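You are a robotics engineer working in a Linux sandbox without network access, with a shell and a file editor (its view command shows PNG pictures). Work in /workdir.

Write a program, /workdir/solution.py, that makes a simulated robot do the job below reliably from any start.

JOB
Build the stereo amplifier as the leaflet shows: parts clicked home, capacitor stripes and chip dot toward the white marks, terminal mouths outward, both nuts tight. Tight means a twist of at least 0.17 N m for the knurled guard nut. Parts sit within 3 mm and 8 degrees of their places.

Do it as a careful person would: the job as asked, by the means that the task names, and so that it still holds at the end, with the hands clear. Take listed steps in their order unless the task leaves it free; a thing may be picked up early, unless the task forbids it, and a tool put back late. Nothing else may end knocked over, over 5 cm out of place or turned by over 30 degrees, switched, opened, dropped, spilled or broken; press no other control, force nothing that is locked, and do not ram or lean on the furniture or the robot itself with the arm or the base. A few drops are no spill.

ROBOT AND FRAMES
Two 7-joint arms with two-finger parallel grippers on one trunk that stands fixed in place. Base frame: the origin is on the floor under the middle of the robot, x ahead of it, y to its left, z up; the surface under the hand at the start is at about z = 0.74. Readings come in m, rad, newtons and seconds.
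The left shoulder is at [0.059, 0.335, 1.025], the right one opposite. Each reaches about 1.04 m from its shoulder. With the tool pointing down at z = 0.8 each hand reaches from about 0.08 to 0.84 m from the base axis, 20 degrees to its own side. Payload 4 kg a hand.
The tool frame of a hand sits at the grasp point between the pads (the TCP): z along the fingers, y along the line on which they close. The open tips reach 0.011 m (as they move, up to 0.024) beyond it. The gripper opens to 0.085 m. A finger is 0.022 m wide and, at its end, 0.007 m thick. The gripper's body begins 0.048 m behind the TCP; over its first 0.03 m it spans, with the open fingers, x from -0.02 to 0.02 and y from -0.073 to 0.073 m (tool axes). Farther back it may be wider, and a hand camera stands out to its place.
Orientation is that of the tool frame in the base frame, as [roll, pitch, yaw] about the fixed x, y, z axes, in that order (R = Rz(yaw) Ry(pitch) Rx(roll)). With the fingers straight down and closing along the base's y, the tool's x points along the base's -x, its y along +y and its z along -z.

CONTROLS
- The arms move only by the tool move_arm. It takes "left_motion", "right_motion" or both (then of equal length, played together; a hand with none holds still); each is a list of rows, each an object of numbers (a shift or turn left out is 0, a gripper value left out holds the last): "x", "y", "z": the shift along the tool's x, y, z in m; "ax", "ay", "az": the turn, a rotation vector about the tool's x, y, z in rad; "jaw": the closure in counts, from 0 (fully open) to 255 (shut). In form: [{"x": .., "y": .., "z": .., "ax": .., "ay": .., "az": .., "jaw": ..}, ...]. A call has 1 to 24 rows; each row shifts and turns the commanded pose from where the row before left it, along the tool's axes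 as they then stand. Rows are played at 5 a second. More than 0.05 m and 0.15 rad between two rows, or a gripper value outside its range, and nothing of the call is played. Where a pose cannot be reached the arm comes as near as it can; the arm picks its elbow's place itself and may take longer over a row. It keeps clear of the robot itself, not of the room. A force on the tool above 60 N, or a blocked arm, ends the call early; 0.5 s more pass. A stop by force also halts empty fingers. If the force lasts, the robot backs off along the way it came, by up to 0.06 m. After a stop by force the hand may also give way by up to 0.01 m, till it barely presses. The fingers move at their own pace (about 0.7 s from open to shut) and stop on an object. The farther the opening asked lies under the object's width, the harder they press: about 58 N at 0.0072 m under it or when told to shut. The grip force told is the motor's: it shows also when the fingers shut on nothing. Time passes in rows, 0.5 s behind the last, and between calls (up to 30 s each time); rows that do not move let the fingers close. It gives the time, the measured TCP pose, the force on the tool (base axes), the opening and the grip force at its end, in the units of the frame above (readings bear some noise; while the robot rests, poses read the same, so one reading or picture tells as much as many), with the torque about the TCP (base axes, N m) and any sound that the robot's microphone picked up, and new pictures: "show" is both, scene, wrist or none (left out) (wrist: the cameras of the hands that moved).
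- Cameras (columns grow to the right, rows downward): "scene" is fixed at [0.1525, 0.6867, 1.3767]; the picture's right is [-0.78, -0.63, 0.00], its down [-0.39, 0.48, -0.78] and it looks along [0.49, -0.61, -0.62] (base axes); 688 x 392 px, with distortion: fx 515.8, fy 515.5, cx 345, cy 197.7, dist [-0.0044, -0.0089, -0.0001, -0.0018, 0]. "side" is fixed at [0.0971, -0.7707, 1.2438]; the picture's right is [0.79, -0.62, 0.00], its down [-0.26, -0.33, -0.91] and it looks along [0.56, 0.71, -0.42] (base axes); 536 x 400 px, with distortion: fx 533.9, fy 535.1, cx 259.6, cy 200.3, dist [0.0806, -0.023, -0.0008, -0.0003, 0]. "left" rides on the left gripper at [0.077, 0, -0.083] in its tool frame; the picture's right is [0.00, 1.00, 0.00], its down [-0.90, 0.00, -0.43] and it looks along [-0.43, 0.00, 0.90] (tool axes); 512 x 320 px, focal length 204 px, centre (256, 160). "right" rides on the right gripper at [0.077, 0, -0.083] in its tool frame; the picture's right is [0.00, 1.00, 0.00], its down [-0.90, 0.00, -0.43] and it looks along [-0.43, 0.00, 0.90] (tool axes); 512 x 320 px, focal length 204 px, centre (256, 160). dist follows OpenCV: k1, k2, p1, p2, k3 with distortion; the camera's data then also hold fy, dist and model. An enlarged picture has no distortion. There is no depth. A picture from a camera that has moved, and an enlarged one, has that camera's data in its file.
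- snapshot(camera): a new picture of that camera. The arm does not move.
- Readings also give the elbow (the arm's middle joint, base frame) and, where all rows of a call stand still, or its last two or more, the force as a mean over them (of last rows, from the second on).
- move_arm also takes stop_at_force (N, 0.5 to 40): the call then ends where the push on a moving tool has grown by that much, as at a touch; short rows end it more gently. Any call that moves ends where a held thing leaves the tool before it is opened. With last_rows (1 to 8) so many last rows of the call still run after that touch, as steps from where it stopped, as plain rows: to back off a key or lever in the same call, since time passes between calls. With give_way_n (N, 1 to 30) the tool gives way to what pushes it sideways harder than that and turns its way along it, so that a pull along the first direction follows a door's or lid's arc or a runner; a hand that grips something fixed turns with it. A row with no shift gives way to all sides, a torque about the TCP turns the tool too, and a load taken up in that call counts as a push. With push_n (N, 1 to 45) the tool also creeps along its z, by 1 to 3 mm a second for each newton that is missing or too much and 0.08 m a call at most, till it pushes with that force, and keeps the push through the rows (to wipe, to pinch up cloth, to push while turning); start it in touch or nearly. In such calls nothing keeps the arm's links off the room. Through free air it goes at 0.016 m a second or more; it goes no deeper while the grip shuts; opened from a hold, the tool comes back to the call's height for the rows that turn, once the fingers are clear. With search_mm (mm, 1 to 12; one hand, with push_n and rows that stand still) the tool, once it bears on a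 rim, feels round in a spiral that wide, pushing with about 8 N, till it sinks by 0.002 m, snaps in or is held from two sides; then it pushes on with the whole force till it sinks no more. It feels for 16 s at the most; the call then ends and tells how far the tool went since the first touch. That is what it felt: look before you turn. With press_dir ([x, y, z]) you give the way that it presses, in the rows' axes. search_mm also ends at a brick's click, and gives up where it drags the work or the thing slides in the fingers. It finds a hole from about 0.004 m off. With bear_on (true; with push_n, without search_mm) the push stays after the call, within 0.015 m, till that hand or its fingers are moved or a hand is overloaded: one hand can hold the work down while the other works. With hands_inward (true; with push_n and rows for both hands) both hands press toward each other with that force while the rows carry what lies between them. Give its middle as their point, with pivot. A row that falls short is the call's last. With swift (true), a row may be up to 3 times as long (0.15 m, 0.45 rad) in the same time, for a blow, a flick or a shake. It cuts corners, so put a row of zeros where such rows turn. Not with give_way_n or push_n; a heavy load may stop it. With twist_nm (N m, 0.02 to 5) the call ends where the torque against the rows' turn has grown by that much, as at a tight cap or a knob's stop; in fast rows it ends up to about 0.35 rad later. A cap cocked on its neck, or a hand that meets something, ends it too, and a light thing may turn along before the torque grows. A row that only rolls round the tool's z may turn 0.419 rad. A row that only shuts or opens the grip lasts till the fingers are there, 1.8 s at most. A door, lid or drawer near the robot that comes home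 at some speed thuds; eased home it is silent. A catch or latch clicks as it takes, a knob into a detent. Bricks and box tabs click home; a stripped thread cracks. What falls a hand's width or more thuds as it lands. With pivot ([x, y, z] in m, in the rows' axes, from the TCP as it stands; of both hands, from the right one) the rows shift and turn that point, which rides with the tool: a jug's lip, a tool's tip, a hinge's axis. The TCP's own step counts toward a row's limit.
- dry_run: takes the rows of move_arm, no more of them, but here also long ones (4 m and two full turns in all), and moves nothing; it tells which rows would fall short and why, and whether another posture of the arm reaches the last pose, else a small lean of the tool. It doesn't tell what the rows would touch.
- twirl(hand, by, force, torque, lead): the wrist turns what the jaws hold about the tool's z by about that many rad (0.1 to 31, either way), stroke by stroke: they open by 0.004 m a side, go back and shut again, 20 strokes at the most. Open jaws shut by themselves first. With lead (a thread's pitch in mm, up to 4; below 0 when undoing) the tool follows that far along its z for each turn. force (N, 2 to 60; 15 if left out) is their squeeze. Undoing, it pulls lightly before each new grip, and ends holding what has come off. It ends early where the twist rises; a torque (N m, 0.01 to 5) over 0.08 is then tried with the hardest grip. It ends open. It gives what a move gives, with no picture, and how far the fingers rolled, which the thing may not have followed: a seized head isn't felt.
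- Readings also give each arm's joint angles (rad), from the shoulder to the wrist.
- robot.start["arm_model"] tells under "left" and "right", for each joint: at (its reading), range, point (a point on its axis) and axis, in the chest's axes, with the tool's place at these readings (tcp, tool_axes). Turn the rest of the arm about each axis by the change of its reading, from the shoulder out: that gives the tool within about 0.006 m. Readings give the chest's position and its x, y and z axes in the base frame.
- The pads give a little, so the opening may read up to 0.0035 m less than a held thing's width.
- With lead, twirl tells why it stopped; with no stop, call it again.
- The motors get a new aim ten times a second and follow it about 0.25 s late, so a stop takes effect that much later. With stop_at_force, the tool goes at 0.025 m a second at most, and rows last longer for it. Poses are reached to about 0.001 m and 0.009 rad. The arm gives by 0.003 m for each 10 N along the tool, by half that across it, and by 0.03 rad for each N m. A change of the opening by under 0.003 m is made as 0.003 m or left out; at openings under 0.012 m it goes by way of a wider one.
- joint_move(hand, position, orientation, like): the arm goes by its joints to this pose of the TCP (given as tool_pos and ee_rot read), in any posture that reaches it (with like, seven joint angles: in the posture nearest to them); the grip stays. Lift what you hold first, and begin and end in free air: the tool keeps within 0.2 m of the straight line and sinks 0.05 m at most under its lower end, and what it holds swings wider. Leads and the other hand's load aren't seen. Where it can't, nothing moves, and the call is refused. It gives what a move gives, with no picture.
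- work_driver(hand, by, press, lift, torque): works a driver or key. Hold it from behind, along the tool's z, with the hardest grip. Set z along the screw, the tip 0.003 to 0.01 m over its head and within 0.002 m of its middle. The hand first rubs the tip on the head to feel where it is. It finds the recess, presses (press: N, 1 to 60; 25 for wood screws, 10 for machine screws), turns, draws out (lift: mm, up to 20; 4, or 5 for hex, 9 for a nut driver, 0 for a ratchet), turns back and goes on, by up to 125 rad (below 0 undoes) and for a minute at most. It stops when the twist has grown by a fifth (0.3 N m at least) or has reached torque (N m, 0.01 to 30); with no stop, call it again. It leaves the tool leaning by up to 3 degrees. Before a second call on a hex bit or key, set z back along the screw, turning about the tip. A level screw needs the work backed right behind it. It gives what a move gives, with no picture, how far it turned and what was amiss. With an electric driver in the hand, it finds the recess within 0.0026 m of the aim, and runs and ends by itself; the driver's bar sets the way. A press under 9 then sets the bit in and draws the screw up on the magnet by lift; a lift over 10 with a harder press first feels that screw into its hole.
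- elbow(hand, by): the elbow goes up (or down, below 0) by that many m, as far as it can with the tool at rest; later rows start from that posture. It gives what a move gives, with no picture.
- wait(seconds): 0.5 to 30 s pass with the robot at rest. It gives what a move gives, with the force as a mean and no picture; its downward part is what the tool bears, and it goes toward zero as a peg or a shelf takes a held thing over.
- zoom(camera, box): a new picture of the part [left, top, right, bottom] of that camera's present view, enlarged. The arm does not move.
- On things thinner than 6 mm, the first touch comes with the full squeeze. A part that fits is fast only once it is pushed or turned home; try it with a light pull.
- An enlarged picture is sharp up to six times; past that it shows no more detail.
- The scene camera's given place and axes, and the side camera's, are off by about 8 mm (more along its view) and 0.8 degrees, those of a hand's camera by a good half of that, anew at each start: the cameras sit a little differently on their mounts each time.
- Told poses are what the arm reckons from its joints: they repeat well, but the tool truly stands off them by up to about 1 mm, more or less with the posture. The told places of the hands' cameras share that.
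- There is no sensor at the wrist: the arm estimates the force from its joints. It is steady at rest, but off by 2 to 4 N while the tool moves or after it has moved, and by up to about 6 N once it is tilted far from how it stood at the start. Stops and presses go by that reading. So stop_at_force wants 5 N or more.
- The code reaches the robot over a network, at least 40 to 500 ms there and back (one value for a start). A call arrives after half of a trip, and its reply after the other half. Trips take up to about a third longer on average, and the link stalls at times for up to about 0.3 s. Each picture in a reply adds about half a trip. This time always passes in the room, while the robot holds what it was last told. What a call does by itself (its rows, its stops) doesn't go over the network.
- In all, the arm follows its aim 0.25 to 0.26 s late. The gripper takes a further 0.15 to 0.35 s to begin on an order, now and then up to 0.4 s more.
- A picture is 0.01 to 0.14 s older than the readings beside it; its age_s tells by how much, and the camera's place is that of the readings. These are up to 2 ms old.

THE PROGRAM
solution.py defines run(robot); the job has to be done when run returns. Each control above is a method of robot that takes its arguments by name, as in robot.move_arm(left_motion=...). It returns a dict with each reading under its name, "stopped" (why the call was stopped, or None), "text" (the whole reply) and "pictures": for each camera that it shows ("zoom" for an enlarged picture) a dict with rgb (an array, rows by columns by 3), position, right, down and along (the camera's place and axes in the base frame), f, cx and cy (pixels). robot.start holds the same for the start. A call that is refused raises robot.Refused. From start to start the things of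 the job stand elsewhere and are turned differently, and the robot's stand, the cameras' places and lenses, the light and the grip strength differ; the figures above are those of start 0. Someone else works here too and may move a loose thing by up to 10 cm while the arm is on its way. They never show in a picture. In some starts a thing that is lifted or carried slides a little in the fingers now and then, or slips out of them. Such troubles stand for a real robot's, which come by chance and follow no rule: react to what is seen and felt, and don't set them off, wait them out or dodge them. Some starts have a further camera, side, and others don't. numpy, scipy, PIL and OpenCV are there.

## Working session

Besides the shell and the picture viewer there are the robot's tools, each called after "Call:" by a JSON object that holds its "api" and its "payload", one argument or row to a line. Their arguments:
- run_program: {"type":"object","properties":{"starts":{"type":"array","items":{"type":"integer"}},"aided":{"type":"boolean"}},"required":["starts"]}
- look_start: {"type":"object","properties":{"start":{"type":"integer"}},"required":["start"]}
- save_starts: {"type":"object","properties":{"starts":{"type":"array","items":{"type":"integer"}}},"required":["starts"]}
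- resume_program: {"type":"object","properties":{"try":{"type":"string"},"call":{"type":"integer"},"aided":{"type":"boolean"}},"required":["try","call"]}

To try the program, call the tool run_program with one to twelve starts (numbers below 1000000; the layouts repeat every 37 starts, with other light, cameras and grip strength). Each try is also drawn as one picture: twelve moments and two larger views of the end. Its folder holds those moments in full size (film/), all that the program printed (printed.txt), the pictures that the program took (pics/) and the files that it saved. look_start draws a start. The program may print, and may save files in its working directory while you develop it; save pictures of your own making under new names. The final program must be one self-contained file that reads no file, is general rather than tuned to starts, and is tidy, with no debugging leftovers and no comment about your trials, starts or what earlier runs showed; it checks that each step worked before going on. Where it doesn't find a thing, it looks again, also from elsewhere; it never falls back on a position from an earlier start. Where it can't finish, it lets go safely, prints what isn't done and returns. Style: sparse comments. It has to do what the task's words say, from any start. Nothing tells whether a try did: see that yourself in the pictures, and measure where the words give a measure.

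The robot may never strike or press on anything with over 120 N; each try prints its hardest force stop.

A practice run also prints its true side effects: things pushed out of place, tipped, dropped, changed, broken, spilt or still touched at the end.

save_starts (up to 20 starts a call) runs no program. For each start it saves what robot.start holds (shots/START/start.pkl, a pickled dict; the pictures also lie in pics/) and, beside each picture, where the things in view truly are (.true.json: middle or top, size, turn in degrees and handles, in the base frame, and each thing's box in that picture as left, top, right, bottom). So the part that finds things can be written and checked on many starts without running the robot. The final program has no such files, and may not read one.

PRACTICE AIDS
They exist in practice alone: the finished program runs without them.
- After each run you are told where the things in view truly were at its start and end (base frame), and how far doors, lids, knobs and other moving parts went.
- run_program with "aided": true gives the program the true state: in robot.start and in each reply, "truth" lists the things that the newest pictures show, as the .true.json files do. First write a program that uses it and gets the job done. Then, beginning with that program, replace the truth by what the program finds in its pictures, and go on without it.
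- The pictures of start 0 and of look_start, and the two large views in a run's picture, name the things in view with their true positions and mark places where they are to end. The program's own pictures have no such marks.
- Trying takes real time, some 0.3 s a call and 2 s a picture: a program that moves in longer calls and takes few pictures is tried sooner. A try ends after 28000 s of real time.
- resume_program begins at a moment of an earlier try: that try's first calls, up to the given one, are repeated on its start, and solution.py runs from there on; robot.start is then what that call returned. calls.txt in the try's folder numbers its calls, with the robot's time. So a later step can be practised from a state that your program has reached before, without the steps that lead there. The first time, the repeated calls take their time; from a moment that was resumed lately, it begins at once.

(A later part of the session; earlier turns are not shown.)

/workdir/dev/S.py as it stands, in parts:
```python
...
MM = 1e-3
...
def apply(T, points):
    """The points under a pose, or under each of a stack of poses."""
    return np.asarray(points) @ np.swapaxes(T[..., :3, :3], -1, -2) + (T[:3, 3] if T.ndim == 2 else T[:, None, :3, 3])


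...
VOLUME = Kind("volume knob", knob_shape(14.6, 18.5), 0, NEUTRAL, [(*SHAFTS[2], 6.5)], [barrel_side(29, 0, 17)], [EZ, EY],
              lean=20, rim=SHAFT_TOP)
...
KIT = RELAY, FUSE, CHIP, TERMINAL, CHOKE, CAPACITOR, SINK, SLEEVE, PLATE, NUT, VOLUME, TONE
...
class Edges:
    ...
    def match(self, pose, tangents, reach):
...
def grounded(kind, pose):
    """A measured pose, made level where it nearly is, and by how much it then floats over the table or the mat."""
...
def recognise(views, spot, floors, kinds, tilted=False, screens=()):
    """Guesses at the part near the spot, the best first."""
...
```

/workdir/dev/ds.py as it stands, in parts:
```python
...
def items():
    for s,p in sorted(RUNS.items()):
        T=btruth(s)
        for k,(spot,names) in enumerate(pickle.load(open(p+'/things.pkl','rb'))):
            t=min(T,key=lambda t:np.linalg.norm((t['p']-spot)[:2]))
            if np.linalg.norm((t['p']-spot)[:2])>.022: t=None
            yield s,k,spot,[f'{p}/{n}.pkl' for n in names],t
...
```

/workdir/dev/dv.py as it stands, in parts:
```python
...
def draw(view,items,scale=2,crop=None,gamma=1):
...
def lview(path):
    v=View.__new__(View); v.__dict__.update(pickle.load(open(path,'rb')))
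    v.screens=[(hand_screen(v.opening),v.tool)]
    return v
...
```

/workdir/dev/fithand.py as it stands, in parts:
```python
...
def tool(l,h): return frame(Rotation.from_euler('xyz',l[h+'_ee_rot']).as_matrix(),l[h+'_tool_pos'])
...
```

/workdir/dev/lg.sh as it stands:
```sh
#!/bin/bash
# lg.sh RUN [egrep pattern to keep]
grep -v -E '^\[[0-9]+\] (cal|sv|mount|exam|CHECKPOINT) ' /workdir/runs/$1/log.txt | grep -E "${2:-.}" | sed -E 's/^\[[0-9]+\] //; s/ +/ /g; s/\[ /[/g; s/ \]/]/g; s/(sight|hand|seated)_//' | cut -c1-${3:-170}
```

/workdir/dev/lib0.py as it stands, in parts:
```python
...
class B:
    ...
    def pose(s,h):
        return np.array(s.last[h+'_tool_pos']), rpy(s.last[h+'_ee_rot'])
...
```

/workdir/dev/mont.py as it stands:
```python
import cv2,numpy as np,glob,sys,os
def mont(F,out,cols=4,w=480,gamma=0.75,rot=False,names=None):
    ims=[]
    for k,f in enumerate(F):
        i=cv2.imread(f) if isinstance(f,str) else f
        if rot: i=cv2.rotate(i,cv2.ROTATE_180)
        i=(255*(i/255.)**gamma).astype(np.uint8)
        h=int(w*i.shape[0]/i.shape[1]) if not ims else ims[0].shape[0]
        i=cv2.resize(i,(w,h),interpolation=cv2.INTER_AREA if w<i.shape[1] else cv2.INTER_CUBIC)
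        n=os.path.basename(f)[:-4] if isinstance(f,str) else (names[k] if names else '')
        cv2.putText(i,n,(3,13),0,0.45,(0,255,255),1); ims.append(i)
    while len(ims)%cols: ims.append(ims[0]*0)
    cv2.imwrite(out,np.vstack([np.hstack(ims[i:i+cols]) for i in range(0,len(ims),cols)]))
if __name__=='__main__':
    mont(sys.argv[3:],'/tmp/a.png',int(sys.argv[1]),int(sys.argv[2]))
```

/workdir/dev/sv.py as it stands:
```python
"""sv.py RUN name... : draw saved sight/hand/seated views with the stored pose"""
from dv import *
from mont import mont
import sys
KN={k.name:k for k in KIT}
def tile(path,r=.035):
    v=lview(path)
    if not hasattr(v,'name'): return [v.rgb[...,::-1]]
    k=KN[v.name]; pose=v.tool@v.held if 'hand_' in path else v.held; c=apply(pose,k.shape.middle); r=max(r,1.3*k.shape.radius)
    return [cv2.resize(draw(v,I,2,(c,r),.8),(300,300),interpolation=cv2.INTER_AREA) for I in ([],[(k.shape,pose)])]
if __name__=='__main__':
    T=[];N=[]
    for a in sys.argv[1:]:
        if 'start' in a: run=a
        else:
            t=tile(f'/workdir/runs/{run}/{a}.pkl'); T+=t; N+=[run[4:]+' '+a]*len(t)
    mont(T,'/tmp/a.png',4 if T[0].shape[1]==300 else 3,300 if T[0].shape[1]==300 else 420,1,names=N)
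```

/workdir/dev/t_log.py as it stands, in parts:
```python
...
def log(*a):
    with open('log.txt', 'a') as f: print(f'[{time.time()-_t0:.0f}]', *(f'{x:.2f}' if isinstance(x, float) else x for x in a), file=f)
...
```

View /tmp/a.png

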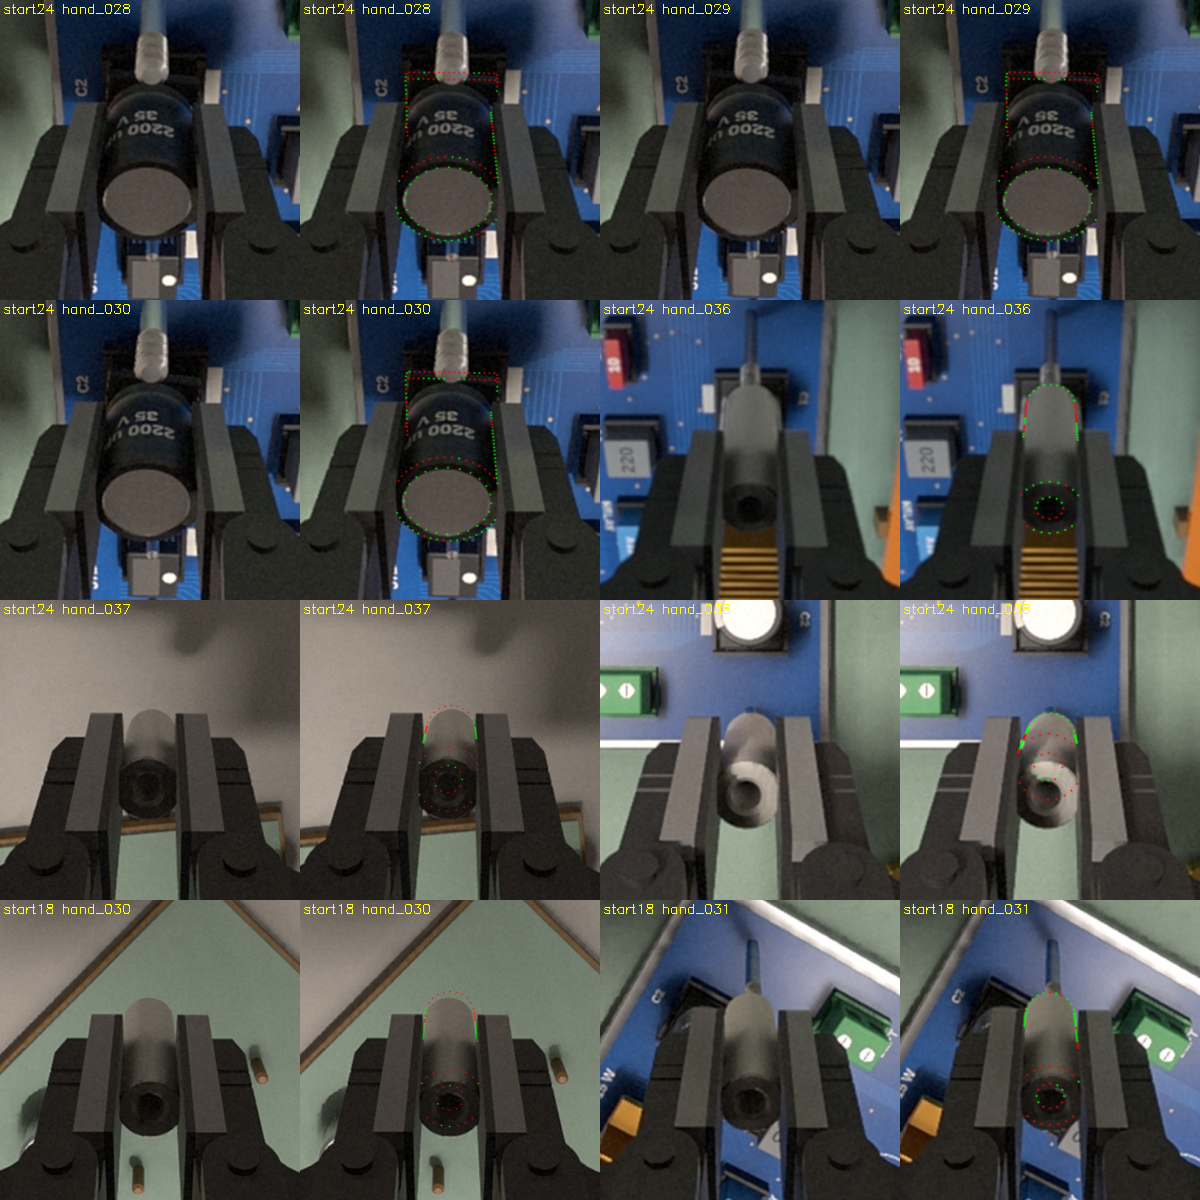

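```bash
cd /workdir/dev; ./lg.sh 016_start24 | sed -n 228,244p; python3 - <<'E'
from dv import *
from mont import mont
import sv
T=[]
for a in ['sight_014','hand_027','hand_028']:
    v=lview(f'/workdir/runs/016_start24/{a}.pkl'); k=sv.KN[v.name]; pose=v.tool@v.held if 'hand_' in a else v.held; c=apply(pose,k.shape.middle)
    T+=[cv2.resize(draw(v,I,3,(c,.028),.6),(420,420),interpolation=cv2.INTER_AREA) for I in ([],[(k.shape,pose)])]
mont(T[::2]+T[1::2],'/tmp/a.png',3,420,1)
E
cat ../src/c_fit.py
```

```text
== PLAN capacitor left -30 60 3.92 False [-177.1 462.3 -16.9] [-200. 100. -28.]
UNWIND left [0.7 1.1 0.8 0.9 -0.9 1.4 -1.6] -0.68
unwound [-0.5 0.2 -0.7 1.7 0.1 1.3 1.4] 0.18 0.33
sight 013 0.84 106.97 [-0.7 -0.2 0.1] [-0.4 -0.2 -0.1]
 feel -0.34 [-1.1 -0.7 1.5] False
down 4.87 [0.3 -0.2 -0.3] [-1.1 -0.7 1.5]
grip 22.10 22.00 [0.1 -0.2 1.7] [0. 0.2 0.3] 37.30
hand 025 0.69 0.69 0 [-0.5 -0.1 -0.2] 1.19 22.10
hand 026 0.64 0.64 0 [-0.2 -0. -0.1] 0.13 22.10
 feel 4.45 [-1.7 1. 2.5] True
 feel 4.45 [-1.6 -0.4 1.5] True
put [0.4 0.1 0.4] [-1.6 -0.4 1.5]
== PLAN capacitor right 0 0 2.13 True [-199.6 100. -10.8] [48. -61. 2.]
UNWIND left [-0.4 1.4 -1.1 1.4 0.2 1.2 1.8] 1.13
unwound [-0.6 0.2 -0.8 1.7 0.1 1.3 1.4] 0.19 0.35
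sight 014 0.83 112.66 [1.5 3.5 0.2] [-0.1 -0.1 0.3]
 feel -0.19 [0.5 -2.9 2.1] False


# ---------------------------------------------------------------- pictures and edge fits

class View:
    """A picture of a hand camera, with the place that the camera was told to have."""

    def __init__(self, picture, hand=None, opening=None):
        self.rgb = np.asarray(picture["rgb"])
        self.f = float(picture["f"])
        self.centre = np.array([picture["cx"], picture["cy"]]) - 0.5
        self.size = np.array(self.rgb.shape[1::-1])
        axes = np.stack([picture["right"], picture["down"], picture["along"]], 1)
        self.told = frame(Rotation.from_matrix(axes).as_matrix(), picture["position"])
        self.pose = self.told
        self.hand, self.opening = hand, opening
        self.screens = []

    @property
    def pixels(self):
        return np.stack(np.meshgrid(*map(np.arange, self.size)), -1)

    def slopes(self):
        """The picture's slopes to the right and downward, in units of the faintest edge that counts."""
        image = cv2.GaussianBlur(self.rgb.astype(np.float32), (0, 0), 0.9)
        gx, gy = (cv2.Sobel(image, -1, dx, 1 - dx, scale=1 / 8) for dx in (1, 0))
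        grain = np.median(np.sqrt((gx * gx + gy * gy).sum(2)))
        faint = float(max(1.3 * grain, 0.011 * np.percentile(image, 75), 0.25))
        return gx / faint, gy / faint

    def ridges(self):
        """The strength of the picture's edges along their crests, and the direction across them."""
        gx, gy = self.slopes
        xx, yy, xy = (cv2.GaussianBlur((a * b).sum(2), (0, 0), 0.8) for a, b in ((gx, gx), (gy, gy), (gx, gy)))
        direction, size = 0.5 * np.arctan2(2 * xy, xx - yy), np.hypot(2 * xy, xx - yy)
        pixels, step = self.pixels, np.stack([np.cos(direction), np.sin(direction)], -1)
        crest = size >= np.maximum(sample(size, pixels + step), sample(size, pixels - step))
        return crest * size / (size + 1.2), direction

    def bold(self):
        """Near 1 where the picture has a bold edge, as at print."""
        light = cv2.GaussianBlur(self.rgb.astype(np.float32).mean(2), (0, 0), 0.9)
        slope = np.hypot(*(cv2.Sobel(light, -1, dx, 1 - dx, scale=1 / 8) for dx in (1, 0)))
        ratio = (slope / np.maximum(0.07 * cv2.GaussianBlur(light, (0, 0), 4), 5 * np.median(slope) + 0.1)) ** 3
        return ratio / (1 + ratio)

    def correct(self, move):
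        self.pose, self.screens = move @ self.pose, [(shape, move @ pose) for shape, pose in self.screens]

    def project(self, points):
        local = (np.asarray(points) - self.pose[:3, 3]) @ self.pose[:3, :3]
        return self.centre + self.f * local[..., :2] / np.maximum(local[..., 2:], 1e-3)

    def onto_level(self, pixels, z):
        pixels = np.asarray(pixels, float)
        rays = np.concatenate([(pixels - self.centre) / self.f, np.ones_like(pixels[..., :1])], -1) @ self.pose[:3, :3].T
        return self.pose[:3, 3] + rays * (z - self.pose[2, 3]) / np.minimum(rays[..., 2:], -1e-3)

    def scale(self, point):
        """Pixels per metre at a point."""
        return self.f / max((point - self.pose[:3, 3]) @ self.pose[:3, 2], 1e-3)

    def shows(self, points, border=3, screens=()):
        """Which points lie in the picture with no known thing before them."""
        pixels = self.project(points)
        seen = ((pixels > border) & (pixels < self.size - 1 - border)).all(-1)
        for shape, pose in [*self.screens, *screens]:
            back = inverse(pose)
            seen[seen] = ~shape.hides(apply(back, points[seen]), apply(back, self.pose[:3, 3]), 0.3 * MM)
        return seen

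    def silhouette(self, shape, pose=HERE, grow=0):
        mask = np.zeros(self.size[::-1], np.uint8)
        for corners in shape.corners:
            local = apply(inverse(self.pose) @ pose, corners)
            near = local[:, 2] < 0.02
            a, b = (local[pick].reshape(-1, 3) for pick in np.meshgrid(np.flatnonzero(near), np.flatnonzero(~near)))
            local = np.vstack([local[~near], a + (b - a) * (0.02 - a[:, 2:]) / (b[:, 2:] - a[:, 2:])])
            if len(local):
                pixels = self.centre + self.f * local[:, :2] / local[:, 2:]
                cv2.fillConvexPoly(mask, cv2.convexHull(np.rint(np.clip(pixels, -3e4, 3e4)).astype(np.int32)), 1)
        return cv2.dilate(mask, disc(grow)) > 0


def disc(radius):
    return cv2.getStructuringElement(cv2.MORPH_ELLIPSE, (2 * int(radius) + 1,) * 2)


def sample(image, pixels):
    pixels = np.asarray(pixels, np.float32)
    return cv2.remap(image, pixels[..., 0], pixels[..., 1], cv2.INTER_LINEAR, borderMode=cv2.BORDER_REPLICATE)


class Edges:
    """The visible edge points of a shape in a view, each matched to an edge in the picture."""

    def __init__(self, view, shape, pose, reach, screens=()):
        index, outline = shape.visible_edges(apply(inverse(pose), view.pose[:3, 3]))
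        seen = view.shows(apply(pose, shape.edge[index]), screens=screens)
        self.view, self.index, self.outline = view, index[seen], outline[seen]
        self.points = shape.edge[self.index]
        self.normals = self.found = np.zeros((0, 2))
        self.strength = self.scale = np.zeros(0)
        if len(self.points):
            self.match(pose, shape.tangent[self.index], reach)

    def match(self, pose, tangents, reach):
        view = self.view
        world = apply(pose, self.points)
        pixels = view.project(world)
        along = unit(view.project(apply(pose, self.points + tangents * 1e-4)) - pixels)
        self.normals = along @ np.array([[0.0, 1.0], [-1.0, 0.0]])
        self.scale = view.f / np.maximum((world - view.pose[:3, 3]) @ view.pose[:3, 2], 1e-2)
        span = max(2.0, reach * np.median(self.scale))
        steps = np.arange(-np.ceil(span) - 1, np.ceil(span) + 2)
        at = pixels[:, None] + steps[:, None] * self.normals[:, None]
        gx, gy = (sum(sample(image, at + k * along[:, None]) for k in (-2, 0, 2)) / 3 for image in view.slopes)
        nx, ny = self.normals[:, 0, None, None], self.normals[:, 1, None, None]
        across = np.linalg.norm(gx * nx + gy * ny, axis=2)
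        clean = np.maximum(across - np.linalg.norm(gy * nx - gx * ny, axis=2), 0)[:, 1:-1]
        before, here, after = across[:, :-2], across[:, 1:-1], across[:, 2:]
        strength = np.where((here >= before) & (here > after), clean ** 2 / (clean ** 2 + 1), 0)
        best = (strength * (35 + clean) * np.exp(-(steps[1:-1] / span) ** 2)).argmax(1)
        pick = np.arange(len(best)), best
        bend = np.minimum(before[pick] - 2 * here[pick] + after[pick], -1e-6)
        offset = steps[1:-1][best] + np.clip(0.5 * (before[pick] - after[pick]) / bend, -0.5, 0.5)
        self.found = pixels + offset[:, None] * self.normals
        self.strength = strength[pick]

    def misses(self, pose):
        """How far each matched edge lies from the shape's, in m at the shape."""
        pixels = self.view.project(apply(pose, self.points))
        return ((self.found - pixels) * self.normals).sum(1) / self.scale

    def rates(self, pose):
        """How the edges move in the picture with a step of the shape."""
        relative = inverse(self.view.pose) @ pose
        local = apply(relative, self.points)
        way = np.c_[self.normals, -(self.normals * local[:, :2]).sum(1) / np.maximum(local[:, 2], 1e-2)]
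        own = way @ relative[:3, :3]
        return np.c_[own, np.cross(self.points, own)]

    def weights(self, misses, tolerance):
        tolerance = np.maximum(tolerance, 0.6 / self.scale)
        return self.strength / (1 + (misses / tolerance) ** 2) ** 2 / (0.2 * MM) ** 2

    def support(self, pose, tolerance=0.35 * MM):
        tolerance = np.maximum(tolerance, 1.2 / self.scale)
        return self.strength * np.exp(-0.5 * (self.misses(pose) / tolerance) ** 2)


def stiffness(shift, tilt):
    return np.diag(1 / np.r_[np.broadcast_to(shift, 3), np.broadcast_to(tilt, 3)] ** 2)


Fit = namedtuple("Fit", "pose support matches")


def fit(views, shape, pose, reaches=(2, 1.2, 0.8, 0.5), prior=None, screens=(), slack=1e-6):
    """Moves the shape till its edges lie on those of the views.

    prior is (pose, stiffness); slack is about how far each camera may stand off its told place.
    """
    offsets = np.zeros((len(views), 3))
    for reach in reaches:
        matches = [Edges(view, shape, shifted(pose, offset), reach * MM, screens) for view, offset in zip(views, offsets)]
        for tolerance in (0.8, 0.5, 0.35):
            H, g = np.eye(6 + offsets.size) / slack ** 2, np.r_[np.zeros(6), -offsets.ravel() / slack ** 2]
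            H[:6, :6] = stiffness(2 * MM, 0.15)
            if prior is not None:
                H[:6, :6] += prior[1]
                g[:6] += prior[1] @ gap(pose, prior[0])
            for k, (edges, offset) in enumerate(zip(matches, offsets)):
                J, misses = edges.rates(shifted(pose, offset)), edges.misses(shifted(pose, offset))
                J, own = np.c_[J, J[:, :3] @ pose[:3, :3].T], np.r_[:6, 6 + 3 * k:9 + 3 * k]
                w = edges.weights(misses, reach * MM * tolerance)
                H[np.ix_(own, own)] += J.T @ (J * w[:, None])
                g[own] += J.T @ (w * misses)
            step = np.linalg.solve(H, g)
            pose, offsets = nudged(pose, step[:6]), offsets + step[6:].reshape(-1, 3)
    matches = [(edges, shifted(pose, offset)) for edges, offset in zip(matches, offsets)]
    support = np.concatenate([edges.support(seen) for edges, seen in matches])
    return Fit(pose, float(support.sum() / max(len(support), 20)), matches)
```

View /tmp/a.png

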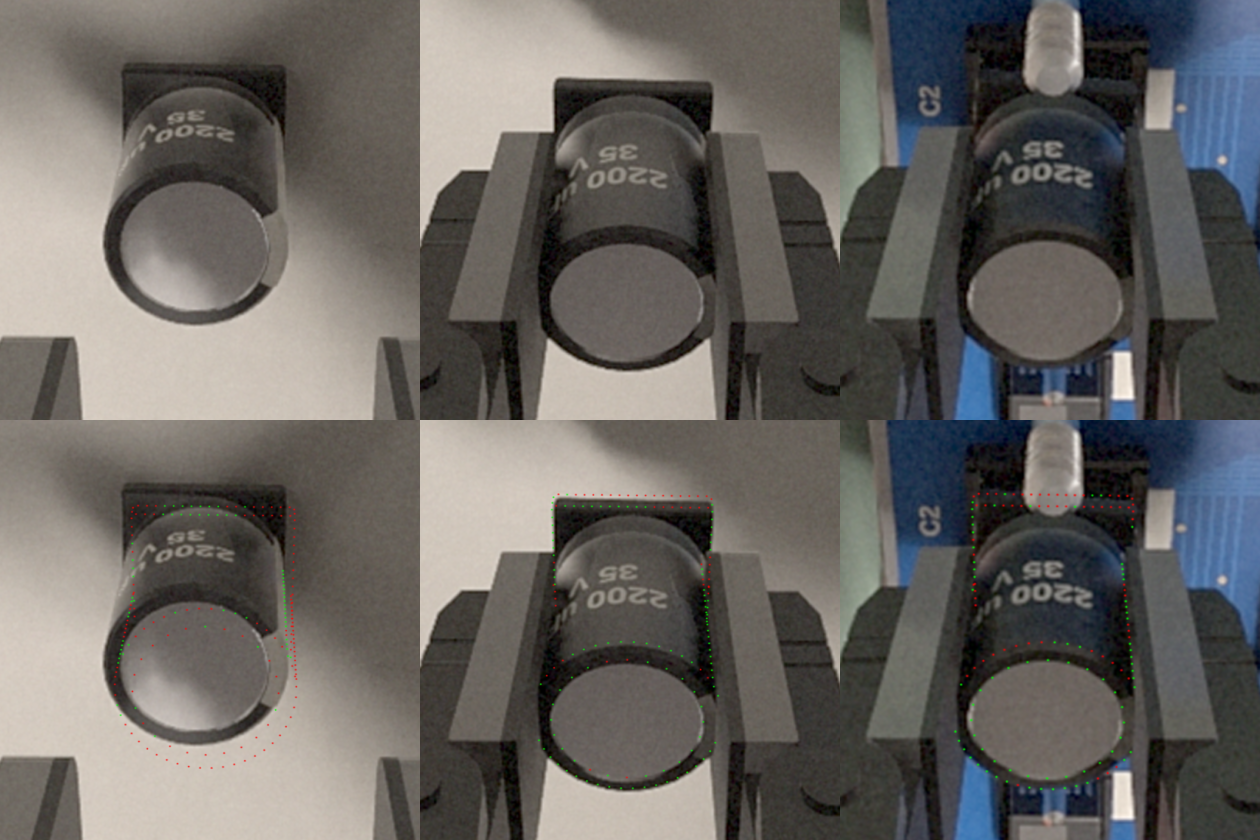

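```bash
cd /workdir/dev; cat ../src/g_recognise.py | sed -n 60,155p; sed -n '/^class Thing/,/^def /p' ../src/f_survey.py ../src/d_bench.py | head -50
cat > stats.py <<'E'
import re,sys,glob,collections
for d in sorted(sum([glob.glob(f'/workdir/runs/{r}_start*') for r in sys.argv[1:]],[])):
    out=[];cur=None
    for l in open(d+'/log.txt'):
        l=re.sub(r'^\[\d+\] ','',l)
        m=re.match(r'== PLAN (.*?) (left|right) (-?\d+) (-?\d+) ([\d.]+) (True|False)',l)
        if m: cur=[m[1].split()[0][:4]+('' if m[6]=='True' else '~')+f'({m[3]},{m[4]})']; out.append(cur)
        elif cur is None: continue
        elif l.startswith('ground'): cur.append('g'+l.split()[1][:4])
        elif l.startswith('searched'): cur.append('S' if 'True' in l else 'S!')
        elif l.startswith('pressed'): cur.append('P' if 'True' in l else 'P!')
        elif l.startswith('TROUBLE'): cur.append('T!')
    print(d[-7:],' '.join(c[0]+','.join(c[1:]) for c in out if len(c)>1))
E
python3 stats.py 016
```

```text
        if len(poses) < count and not any(kind.alike(pose, other, 3 * MM, 25 * DEG) for _, other in poses):
            poses.append((likeness, pose))
    return poses


def leeway(level):
    """How far off a part's tint may be; the board casts its blue on what lies on it."""
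    return 0.55 if level > -5 * MM else 0.2


def merit(kind, seen, screens):
    """How much speaks for a fit: edges where the part has them, none where it is plain, and its tint."""
    shape = kind.shape
    points, normals, paints = shape.skin
    total, colours = 0.0, []
    for edges, pose in seen.matches:
        view = edges.view
        eye, scale = apply(inverse(pose), view.pose[:3, 3]), view.scale(pose[:3, 3]) * MM
        shown = (unit(eye - points) * normals).sum(1) > 0.2
        shown[shown] = ~shape.hides(points[shown], eye) & view.shows(apply(pose, points[shown]), screens=screens)
        if shown.any() and len(edges.points):
            rims, pixels = view.project(apply(pose, edges.points)), view.project(apply(pose, points[shown]))
            support, printed = edges.support(pose), shape.printed[edges.index]
            contrast = sample(cv2.dilate(view.bold, disc(0.3 * scale)), rims[None])[0]
            total += np.where(printed, 2 * (support * np.sqrt(contrast) - 0.45), support - 0.45).sum()
            apart = np.linalg.norm(pixels[:, None] - rims, axis=2).min(1) > 1.1 * scale
            near, around = (sample(cv2.dilate(view.bold, disc(r * scale)), pixels[None])[0] for r in (0.4, 0.9))
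            own = sample(view.rgb, pixels[None])[0]
            pale = np.clip(own.mean(1) / (np.median(own.mean(1)) + 3) - 1.3, 0, 1)
            evidence = {"plain": 0.08 - near, "rough": around - 0.4, "pale": pale - 0.4, "dark": 0.05 - 0.5 * pale}
            total += 2 * apart @ np.select([paints[shown] == paint for paint in evidence], list(evidence.values()))
            colours += list(own)
    stain = kind.off_tint(np.median(tints(np.array(colours)), 0)) if colours else 1
    return total - 600 * max(stain - leeway(apply(seen.pose, shape.hull)[:, 2].min()), 0) * len(seen.matches)


Guess = namedtuple("Guess", "kind pose support merit")


def rated(views, kind, pose, reaches=(2.5, 1.5, 0.8, 0.5), prior=None, screens=()):
    seen = fit(views, kind.shape, pose, reaches, prior, screens, slack=0.3 * MM)
    return Guess(kind, seen.pose, seen.support, merit(kind, seen, screens) / len(views))


def convincing(guess):
    return guess.support > 0.66 and guess.merit > 24


def floors_round(spot, relief):
    """The levels on which a part near the spot may lie."""
    heights = np.rint((relief.height(spot[:2] + Scan.GROUND) - TABLE) / MM).astype(int)
    levels, counts = np.unique(heights.clip(0, 90), return_counts=True)
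    floors = [level + by for level in levels[counts >= min(100, counts.max())] for by in (-1, 1)]
    return np.unique(floors + [-1, 1, 4, 7, 9] * int(levels[0] < 10))


def recognise(views, spot, floors, kinds, tilted=False, screens=()):
    """Guesses at the part near the spot, the best first."""
    scans, starts = [Scan(view, spot, floors) for view in views], []
    for kind in kinds:
        if max((kind.off_tint(scan.tints) < leeway(TABLE + max(floors) * MM) + 0.04).sum() for scan in scans) > 60:
            turns = kind.tilts if tilted else kind.rests
            starts += [(likeness, kind, pose) for likeness, pose in sweep(scans, kind, turns, 12)]
    starts.sort(key=lambda start: -start[0])
    guesses = []
    for likeness, kind, pose in starts:
        own = [guess.support for guess in guesses if guess.kind is kind]
        if len(own) < 1 + 2 * (likeness > starts[0][0] - 0.08) or max(own) > max(0.6, *(g.support - 0.1 for g in guesses)):
            guesses.append(rated(views, kind, pose, screens=screens))
    return sorted(guesses, key=lambda guess: -guess.merit)


def lead(guesses):
    """By how much the best guess beats those that differ from it."""
    best = guesses[0]
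    rivals = [g.merit for g in guesses if g.kind is not best.kind or not g.kind.alike(g.pose, best.pose, 4 * MM, 20 * DEG)]
    return best.merit - max(rivals + [0])


def held_loosely(pose, axes, shift, tilt):
    """A prior for fit() whose shifts and tilts are told along other axes, about the part's origin."""
    Q = np.kron(np.eye(2), axes.T @ pose[:3, :3])
    return pose, Q.T @ stiffness(np.array(shift) * MM, np.array(tilt) * DEG) @ Q


def guess_in_place(views, kind, seat, screens):
    """A part at its seat, level or tipped. Two views are also swept for poses farther off."""
    starts = [lifted(seat, height) for height in (0, kind.short + 2 * MM)]
    starts += [seat @ frame(turn(np.cross(way, EZ) * 13 * DEG), (way + 3.6 * EZ) * MM) for way in SIDES]
    if len(views) > 1 and kind is not PLATE:
        floors = round((seat[2, 3] - TABLE) / MM) + np.arange(0, 6 + kind.short / MM, 2, int)
        scans = [Scan(view, seat[:3, 3], floors) for view in views]
        starts += [pose for turns in (kind.rests, kind.tilts) for _, pose in sweep(scans, kind, turns, 8)]
    guesses = [rated(views, kind, start, prior=held_loosely(start, np.eye(3), (1, 1, 0.6), 2), screens=screens) for start in starts]
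    best = guesses[np.argmax([guess.merit + 6 * (k < 2) + 6 * (k < 6) for k, guess in enumerate(guesses)])]
    return best._replace(pose=kind.twin_near(best.pose, seat))
class Thing:
    """Something on the bench. kind and pose are None till it is recognised; place is set once it is built in."""

    def __init__(self, spot, outline=None, doubt=0.0):
        self.spot, self.outline, self.doubt = spot, outline, doubt
        self.kind = self.pose = self.place = None
        self.error = 0.0

    def see(self, kind, pose):
        self.kind, (self.pose, self.error) = kind, grounded(kind, pose)
        self.spot = apply(self.pose, kind.shape.middle)
        return self

    @property
    def true_pose(self):
        """The pose without the error that the arm makes in the height of the bench."""
        return shifted(self.pose, -EZ * self.error)

    def add_to(self, relief):
        if self.kind:
            relief.add(self.kind.shape, self.true_pose)
        else:
            relief.cover(np.c_[self.outline, np.full(len(self.outline), self.spot[2] + 0.04)])
start12 fuse~(0,0)g0.30 fuse(60,-30)g-1.5,P term(-40,50)g0.17 term~(0,0)g0.37,T! term(60,-30)g-0.7,P capa~(0,0)g-0.8 capa(60,-30)g0.98 nut~(10,10)g-0.4 nut~(40,40)g-0.4 volu(0,0)g1.61 tone(10,10)g-0.0 tone(20,20)g0.39
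start18 rela(0,0)P fuse(50,-40)g0.56,P term~(-30,60)g0.40 term(0,0)S term(-40,50)g-0.0,S!,S capa~(-30,60)g0.59 capa~(-30,60)g0.44 slee(10,10)S slee(10,10)S,T! volu(0,0)T! volu(0,0)g3.16,S tone(0,0)g0.67,S tone(20,20)g1.03,S
start20 fuse~(-10,-10)g0.73 fuse(60,-30)g-0.2,P term(-30,60)P term(60,-30)g0.30 capa~(-30,60)g1.77 capa~(-30,60)g1.53 nut(0,0)T! volu(0,0)g3.28,S tone(0,0)g0.80 tone(0,0)g-1.1,T! tone(0,0)g1.10
start24 rela(0,0)S fuse~(10,10)g0.27 fuse(60,-30)g0.61,P chip(-10,-10)P term~(0,0)g0.34 term(50,-40)g-0.0,P term~(20,20)g1.06 term(50,-40)g-1.5 chok(10,10)P capa~(-40,50)g1.32 capa(0,0)S!,S!,S,T! heat(10,10)S slee(0,0)T! slee(20,20)S,T! slee(0,0)S guar(-30,-30)g-1.7 nut~(10,10)g1.02 nut(0,0)T! nut(0,0)S volu(10,10)g2.48,P tone(0,0)T! tone(0,0)g0.42,S,P tone(10,10)g0.39,S
start28 rela(0,0)P fuse(60,-30)g0.66,P term~(10,10)g0.50 term(50,-40)g0.09 term(-40,50)g0.15,S!,S,P capa~(-30,60)g0.52 capa(60,-30)g0.67 heat(0,0)S,P! nut~(0,0)T! nut(-4,0)g0.42,S volu(0,0)g1.74,S,P tone(0,0)g0.32,S tone(-10,-10)g-0.0
start29 rela(10,10)P,T!,T!,T!,T!,T!,T!,T!,T!,T!,T!,T!,T!,T!,T!,T!,T!,T!,T!,T!,T!
start32 rela(-10,-10)P fuse(60,-30)g0.65,P,T!,T! term(50,-40)g0.18 term~(0,0)g0.56 term(60,-30)g0.15 chok(10,10)g-2.5 capa(-40,50)g0.83,S capa~(-30,60)g0.42 capa(0,0)P heat(10,10)S guar(20,20)S nut(0,0)S volu(10,10)g2.80,P tone(0,0)g0.16 tone(0,0)g0.44,S
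_start7 rela(40,40)P fuse(40,-50)g-0.4,P term~(60,-30)g0.24 term(60,-30)g0.47 term(40,-50)g-0.3,P capa~(-40,50)g1.00 capa~(-40,50)g1.05 nut~(10,10)g1.35 nut(0,0)S volu(0,0)g1.91,S,P tone(10,10)g0.66,S tone(0,0)g-0.7,S
```

```bash
cd /workdir/dev; sed -n '/^def grounded/,/^$/p' ../src/*.py; for s in 7 18 20 28; do ./lg.sh 016_start$s | sed -n '/PLAN volume/,$p' | grep -E 'PLAN|touch|searched|pressed|pushed|ground|seated|first touch' | cut -c1-140; done | head -90
```

```text
def grounded(kind, pose):
    """A measured pose, made level where it nearly is, and by how much it then floats over the table or the mat."""
    up = max(FACES, key=lambda face: face @ pose[2, :3])
    if not kind.folds and abs(pose[2, 2]) < 0.5:
        up = unit(pose[2, :3] * [1, 1, 0])
    if angle(up, pose[2, :3]) < 3.5 * DEG:
        R = turn_onto(pose[:3, :3] @ up, EZ) @ pose[:3, :3]
        pose = frame(R, apply(pose, kind.shape.middle) - R @ kind.shape.middle)
    lowest = apply(pose, kind.shape.hull)[:, 2].min()
    float_by = min((lowest - level - 0.15 * MM for level in (TABLE, MAT)), key=abs)
    return pose, float_by * (abs(float_by) < 3.5 * MM)

== PLAN volume knob right 0 0 2.21 True [58.9 -185.4 -12.1] [-50. -31. 6.5]
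ground 1.91 [-3. -0.9 6.8]
touch [-0.5 0.5 9.6] rim 10.50 [0.6 0.5 -0.5]
 push 10 {'search_mm': 3} [-51.6 -30.4 31.6] F [0.5 1.5 5.] the right tool went since the first touch: [-0.0011, -0.0007, -0.0081] | stopped
searched True [-1.3 0. 0.8]
pushed False [-1.4 0.2 0.7]
seated 009 0.84 70.51 [0.1 -1.1 -1.3] [-1.4 0.1 0.] True
pressed True [0.4 0.4 -2.]
== PLAN tone knob right 10 10 2.57 True [98.2 -250.3 -11.9] [-50. 75. 6.5]
ground 0.66 [-1.5 0.3 4.2]
touch [-1.1 0.2 9.7] rim 10.50 [0.4 0.5 -0.1]
 push 10 {'search_mm': 3} [-51.5 73.1 34.5] F [0.1 1.6 4.] the right tool went since the first touch: [-0.0008, -0.0012, -0.008] | stopped i
searched True [-1.5 -1. 1.5]
pushed True [-1.5 -0.7 0.2]
== PLAN tone knob right 0 0 2.32 True [-100.2 -335.5 -18.7] [-50. 25. 6.5]
ground -0.75 [-0.8 -0.2 4.8]
touch [0.3 0.5 10.6] rim 10.50 [0.4 0.7 0.9]
 push 10 {'search_mm': 3} [-51.6 24.8 32.4] F [1. 0.6 6.7] the right tool went since the first touch: [-0.003, -0.0013, -0.0097] | stopped i
searched True [-2.5 -0.8 1.1]
pushed True [-2.2 -0.9 -0.1]
== PLAN volume knob right 0 0 2.21 True [97.1 -281.2 -12.9] [-50. -31. 6.5]
== PLAN volume knob right 0 0 2.23 True [139.5 -221.4 -12.7] [-50. -31. 6.5]
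ground 3.16 [-2.2 -0.3 7.8]
touch [0.3 -0.2 11.3] rim 10.50 [1.5 0.9 1.2]
 push 10 {'search_mm': 3} [-49.9 -28. 33.5] F [1.1 -0.2 7.3] the right tool went since the first touch: [-0.0022, 0.002, -0.0098] | stopped 
searched True [-1.6 2.1 1.5]
pushed True [-1.8 1.8 -0.5]
== PLAN tone knob right 0 0 2.30 True [-23.7 -168.7 -11.1] [-50. 75. 6.5]
ground 0.67 [-1.2 0.4 7.2]
touch [-0.7 0.2 9.9] rim 10.50 [2.3 -1. 0.9]
 push 10 {'search_mm': 3} [-50.4 74. 33.9] F [1.8 0.6 6.8] the right tool went since the first touch: [-0.0003, -0.0006, 0.0001] | stopped i
searched True [-2.1 -1.4 1.2]
pushed True [-1.9 -1.1 0.]
== PLAN tone knob right 20 20 3.05 True [235.2 -267.7 -19.3] [-50. 25. 6.5]
ground 1.03 [-0.3 0.3 5.5]
touch [-0.7 0.3 11.] rim 10.50 [1.1 2.7 0.7]
 push 10 {'search_mm': 3} [-49.4 25.1 35.7] F [1.7 3.4 7.] the right tool went since the first touch: [0.0005, 0.0007, 0.0002] | stopped in 
searched True [-1.4 0.2 2.5]
pushed True [-1.6 0.1 1.5]
== PLAN volume knob left 0 0 2.21 True [-216.8 -102. -20.3] [-50. -31. 6.5]
ground 3.28 [-2.7 3.4 12.7]
touch [-0.1 0.6 8.9] rim 10.50 [0.2 0.3 0.3]
 push 10 {'search_mm': 3} [-50.5 -29.4 33.6] F [2. -0.9 7.2] the left tool went since the first touch: [0.0006, -0.0002, 0.0001] | stopped i
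searched True [-0.1 0.6 0.9]
pushed True [-0.4 0.6 -0.3]
== PLAN tone knob left 0 0 2.30 True [-142.8 -71. -18.4] [-50. 75. 6.5]
ground 0.80 [-0.8 0.8 7.2]
touch [0.1 0.1 1.8] rim 10.50 [-0.3 -0.8 1.]
pushed True [-0.3 -0. 0.2]
== PLAN tone knob right 0 0 2.30 True [-5.2 -303.4 -10.2] [-50. 25. 6.5]
ground -1.10 [-1. -0.2 4.1]
== PLAN tone knob right 0 0 2.30 True [-5.8 -303.9 -12.7] [-50. 25. 6.5]
ground 1.10 [-0.2 -0.3 7.4]
touch [0.3 0.8 0.9] rim 10.50 [0.5 0.3 0.7]
pushed True [0.2 0.6 -0.7]
== PLAN volume knob right 0 0 2.21 True [-25.4 -310.1 -11.9] [-50. -31. 6.5]
ground 1.74 [-0.6 0. 7.8]
touch [0.1 1.3 9.1] rim 10.50 [1.6 -0.2 1.5]
 push 10 {'search_mm': 3} [-50.5 -30.4 32.6] F [1.7 1.7 7.7] the right tool went since the first touch: [0.0004, 0.0004, 0.0001] | stopped i
searched True [-1.3 0.9 -0.3]
pushed False [-1.4 1.2 -1.3]
seated 008 0.84 88.64 [0.2 -0.9 -1.3] [-1.5 0.1 -0.] True
pressed True [0.5 0.2 -1.2]
== PLAN tone knob right 0 0 2.30 True [10.6 -368.5 -19.2] [-50. 75. 6.5]
ground 0.32 [0.8 0.8 4.2]
touch [-0.3 0.3 8.9] rim 10.50 [0.5 0.1 1.]
 push 10 {'search_mm': 3} [-50.9 74. 34.2] F [-0.5 0.6 6.7] the right tool went since the first touch: [-0.0007, -0.0005, -0.008] | stopped 
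searched True [-1.1 0. 0.6]
pushed True [-1.1 0.3 -0.9]
== PLAN tone knob right -10 -10 2.66 True [-196.3 -346.5 -18.9] [-50. 25. 6.5]
ground -0.07 [0. -2. 6.8]
touch [0.8 0.6 1.3] rim 10.50 [0.9 1.6 0.6]
pushed True [0.5 0.7 0.1]
```

```bash
cd /workdir/dev; for s in 7 18 20 28; do ./lg.sh 016_start$s | sed -n '/PLAN volume/,/PLAN tone/p' | grep -E '^(sight|hand|seated)' | cut -c1-100; done; grep -h 'exam.*volume' ../runs/016_start{7,18,20,28}/log.txt | cut -c1-100; sed -n '/^def fit_params/,/^$/p' dv.py
```

```text
sight 020 0.82 85.67 [-0.9 -1.6 -0.2] [0.3 -0. -4.5]
hand 039 0.70 0.70 0 [-0.1 0.1 0.6] 0.79 28.50
hand 040 0.57 0.57 0 [-0. -0.2 -0.] -0.03 28.50
seated 009 0.84 70.51 [0.1 -1.1 -1.3] [-1.4 0.1 0.] True
sight 021 0.15 -35.93 [-1.5 3.2 -0.] [0. -0. 2.1]
sight 022 0.78 63.34 [0. -0.5 -0.] [0.2 0.1 3.3]
hand 042 0.61 0.61 0 [-0.6 -0.1 0.1] 1.49 28.80
hand 043 0.57 0.57 0 [-0.1 0.1 0.] 0.40 28.80
sight 021 0.72 52.32 [-1. -0.2 0.] [-0.4 -0.1 -0.6]
hand 039 0.61 0.61 0 [-0.3 0.1 0.9] 1.69 28.80
hand 040 0.59 0.59 0 [-0.1 0. -0.1] 0.12 28.80
sight 021 0.80 88.54 [0.3 -1.1 -0.2] [-0.1 0.2 -3.]
hand 040 0.71 0.71 0 [0.1 -0.3 1.4] 1.00 28.80
hand 041 0.67 0.67 0 [-0. -0.1 0.] 0.04 28.80
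seated 008 0.84 88.64 [0.2 -0.9 -1.3] [-1.5 0.1 -0.] True
[241] exam [  62.  -185.6  -16. ] close_019 volume knob 0.71 68.03 52.27
[248] exam [  59.1 -187.1  -13.7] close_020 volume knob 0.73 75.83 52.08
[286] exam [  93.2 -282.3  -16. ] close_029 volume knob 0.66 65.29 44.24
[291] exam [  97.8 -285.2  -17.6] close_030 volume knob 0.76 84.48 82.60
[2766] exam [ 142.8 -222.   -16. ] close_044 volume knob 0.69 65.24 40.11
[2774] exam [ 141.  -226.1  -18.2] close_045 volume knob 0.79 88.37 79.71
[264] exam [-217.5 -102.2  -16. ] close_017 volume knob 0.79 90.73 62.49
[270] exam [-216.3 -101.5  -20.6] close_018 volume knob 0.77 88.21 84.84
[228] exam [ -22.4 -311.4  -16. ] close_021 volume knob 0.80 94.54 59.34
[233] exam [ -26.  -311.2  -12.8] close_022 volume knob 0.79 92.12 58.33
def fit_params(make,p0,groups,free,iters=(1.5,1.0,0.7,0.5,0.4,0.4),sig=2.0):
    """groups: list of [views,pose]; joint GN on params and poses"""
    p={k:v+(0.0137*(1+i%3) if k in free else 0) for i,(k,v) in enumerate(p0.items())}
    for reach in iters:
        sh=make(p); alt={}
        for k in free:
            for d in (1e-3,-1e-3):
                a=make({**p,k:p[k]+d})
                if len(a.edge)==len(sh.edge): alt[k]=(a.edge-sh.edge)/d; break
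        for k in free: alt.setdefault(k,0*sh.edge)
        n=len(free); A=np.eye(n)/sig**2; b=np.zeros(n); keep=[]
        for G in groups:
            G[1]=fit(G[0],sh,G[1],(reach,),prior=G[2] if len(G)>2 else None).pose
            H=np.zeros((6+n,6+n)); g=np.zeros(6+n); H[:6,:6]+=stiffness(2*MM,.15)
            if len(G)>2: H[:6,:6]+=G[2][1]
            for v in G[0]:
                e=Edges(v,sh,G[1],reach*MM)
                if not len(e.points): continue
                J=e.rates(G[1]); J=np.c_[J,np.stack([(J[:,:3]*alt[k][e.index]).sum(1) for k in free],1)]
                w=e.weights(e.misses(G[1]),reach*MM*.5); H+=J.T@(J*w[:,None]); g+=J.T@(w*e.misses(G[1]))
            K=np.linalg.solve(H[:6,:6],np.c_[H[:6,6:],g[:6]])
            A+=H[6:,6:]-H[6:,:6]@K[:,:-1]; b+=g[6:]-H[6:,:6]@K[:,-1]; keep.append(K)
        d=np.linalg.solve(A,b)
        for k,x in zip(free,d): p[k]+=x
        for G,K in zip(groups,keep): G[1]=nudged(G[1],K[:,-1]-K[:,:-1]@d)
    sd=np.sqrt(np.diag(np.linalg.inv(A)))
    print(' '.join(f'{k}={p[k]:.2f}'+(f'(±{s:.2f})' if s>.05 else '') for k,s in zip(free,sd)))
    return p
def lview(path):
    v=View.__new__(View); v.__dict__.update(pickle.load(open(path,'rb')))
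    v.screens=[(hand_screen(v.opening),v.tool)]
    return v
def mosaic(views,x0,x1,y0,y1,z=0.742,s=1400):
    j,i=np.meshgrid(np.arange(int((y1-y0)*s)),np.arange(int((x1-x0)*s)))
    X=np.stack([x1-(i+.5)/s,y1-(j+.5)/s,0*i+z],-1); out=np.zeros(X.shape,np.uint8); best=np.full(i.shape,9.)
    for v in views:
        p=v.project(X); ok=((p>0)&(p<v.size-1)).all(-1); d=np.linalg.norm(X[...,:2]-v.pose[:2,3],axis=-1); ok&=d<best
        out[ok]=sample(v.rgb,p)[ok]; best[ok]=d[ok]
    return out[...,::-1]
```

```bash
cd /workdir/dev; cat > q.py <<'E'
from dv import *
from mont import mont
T=[]
for s,names in ((7,('close_019','close_020')),(20,('close_017','close_018')),(28,('close_021','close_022'))):
    V=[lview(f'/workdir/runs/016_start{s}/{a}.pkl') for a in names]
    spot={7:(59,-186,-14),20:(-216,-101,-20),28:(-26,-311,-13)}[s]; spot=np.array(spot)*MM
    g=recognise(V,spot,np.array([-1,1,4,7,9]),[VOLUME])[0]; print(g.support,g.pose[:3,3]*1e3)
    for v in V: T+=[cv2.resize(draw(v,I,3,(spot,.025),.6),(300,300),interpolation=cv2.INTER_AREA) for I in ([],[(VOLUME.shape,g.pose)])]
mont(T,'/tmp/a.png',4,300,1)
E
python3 q.py
```

```text
0.7529533129813556 [  58.84429629 -185.31303501  -21.3941354 ]
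0.7661993257433597 [-216.88660802 -101.95338659  -29.73069441]
0.7887590107486999 [ -25.33449619 -310.03139476  -21.15999381]
```

View /tmp/a.png

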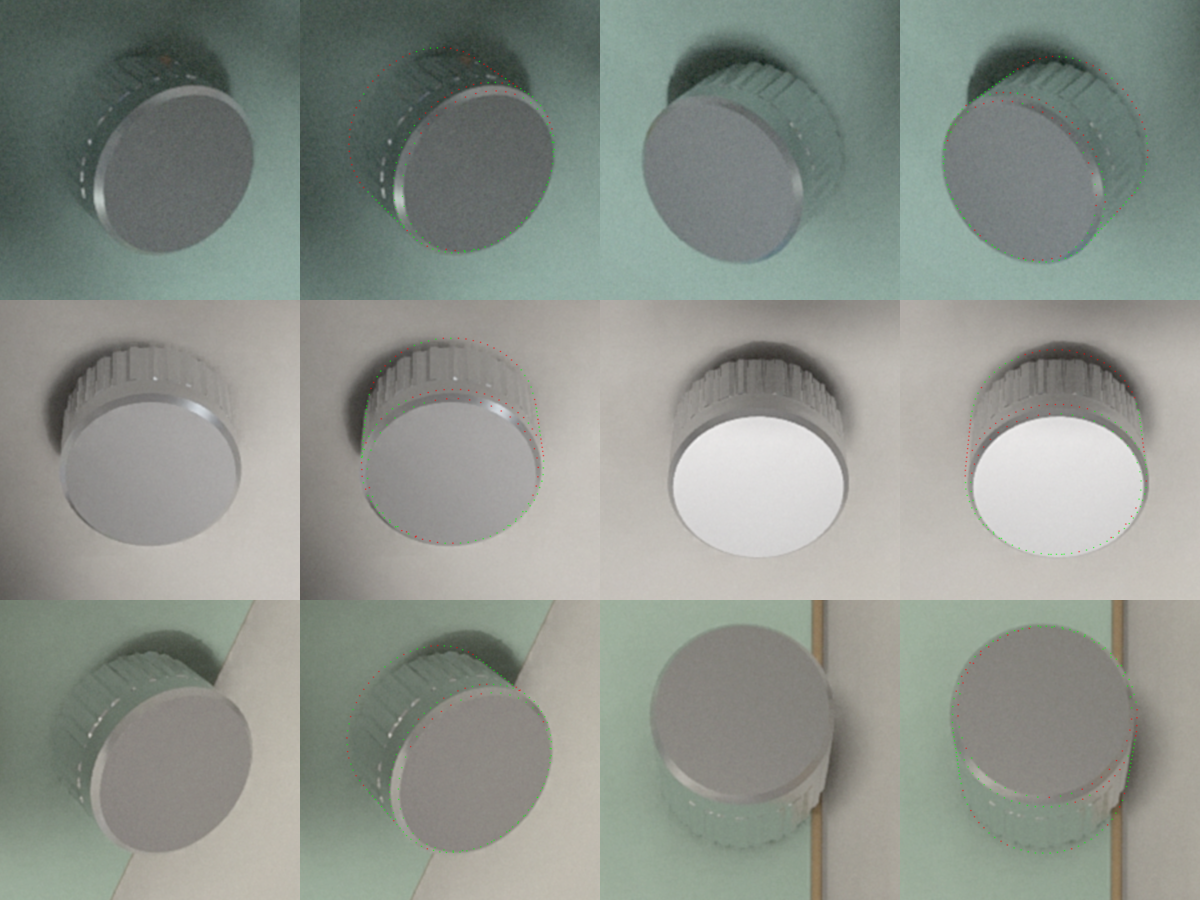

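```bash
cd /workdir/dev; cat > q.py <<'E'
from dv import *
import re,glob,pickle
KN={k.name:k for k in KIT}
G={}
for d in sorted(glob.glob('/workdir/runs/016_start*')):
    L=[re.match(r'\[\d+\] exam \[(.*?)\] (close_\d+) (.*?) ([\d.]+) (-?[\d.]+)',l) for l in open(d+'/log.txt')]
    L=[(np.array(m[1].split(),float)*MM,m[2],m[3],float(m[4])) for m in L if m]
    for a,b in zip(L,L[1:]):
        if a[2]==b[2] and a[2] in ('volume knob','tone knob','nut','sleeve') and np.linalg.norm(a[0]-b[0])<.02 and b[3]>.66:
            V=[lview(f'{d}/{x[1]}.pkl') for x in (a,b)]
            g=recognise(V,b[0],np.array([-1,1,4,7,9]),[KN[a[2]]])[0]
            pose,err=grounded(g.kind,g.pose)
            if abs(pose[2,2])>.999: G.setdefault(a[2],[]).append(([f'{d}/{x[1]}.pkl' for x in (a,b)],pose,err))
pickle.dump(G,open('/tmp/G.pkl','wb'))
for k,v in G.items(): print(k,np.array([g[2] for g in v])*1e3, np.mean([g[2] for g in v])*1e3)
E
python3 q.py
```

```text
sleeve [ 0.65092218  2.04276997  0.16067982 -2.20969274 -0.          0.29956077
  1.34576592  2.96077175 -0.96449979  2.96682012 -1.82521821  0.49656511
  0.44622137  1.92850712  1.63085305  0.54202437  0.03135007  0.65057471
  1.2637648 ] 0.6535652833087975
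tone knob [ 1.61065383  1.56581699  1.19093049  0.21491382  0.36335421  1.08154571
  1.33015122  0.10760283 -0.8345163  -0.9090235   0.63092374  0.25443825
  0.34497256  0.45514176  0.05351753  0.13588095  0.81496841 -0.43641075] 0.44304787598453205
nut [ 2.0321771   1.95405717  1.69486292  0.33289849 -0.14438543  1.22828417
  0.85257017 -0.         -1.38039899 -0.9115702  -0.50260297 -1.30627957
  0.2474369   0.4822367   0.5106303   1.52892164 -0.25555873 -0.30194629
  0.85159773 -1.3008465 ] 0.2806042301766271
volume knob [-0.75694889 -2.29571833 -2.06057944 -1.83577703 -2.35394868 -2.41206812
 -1.30377048 -1.37394948 -2.53409544 -1.55643571] -1.8483291603064589
```

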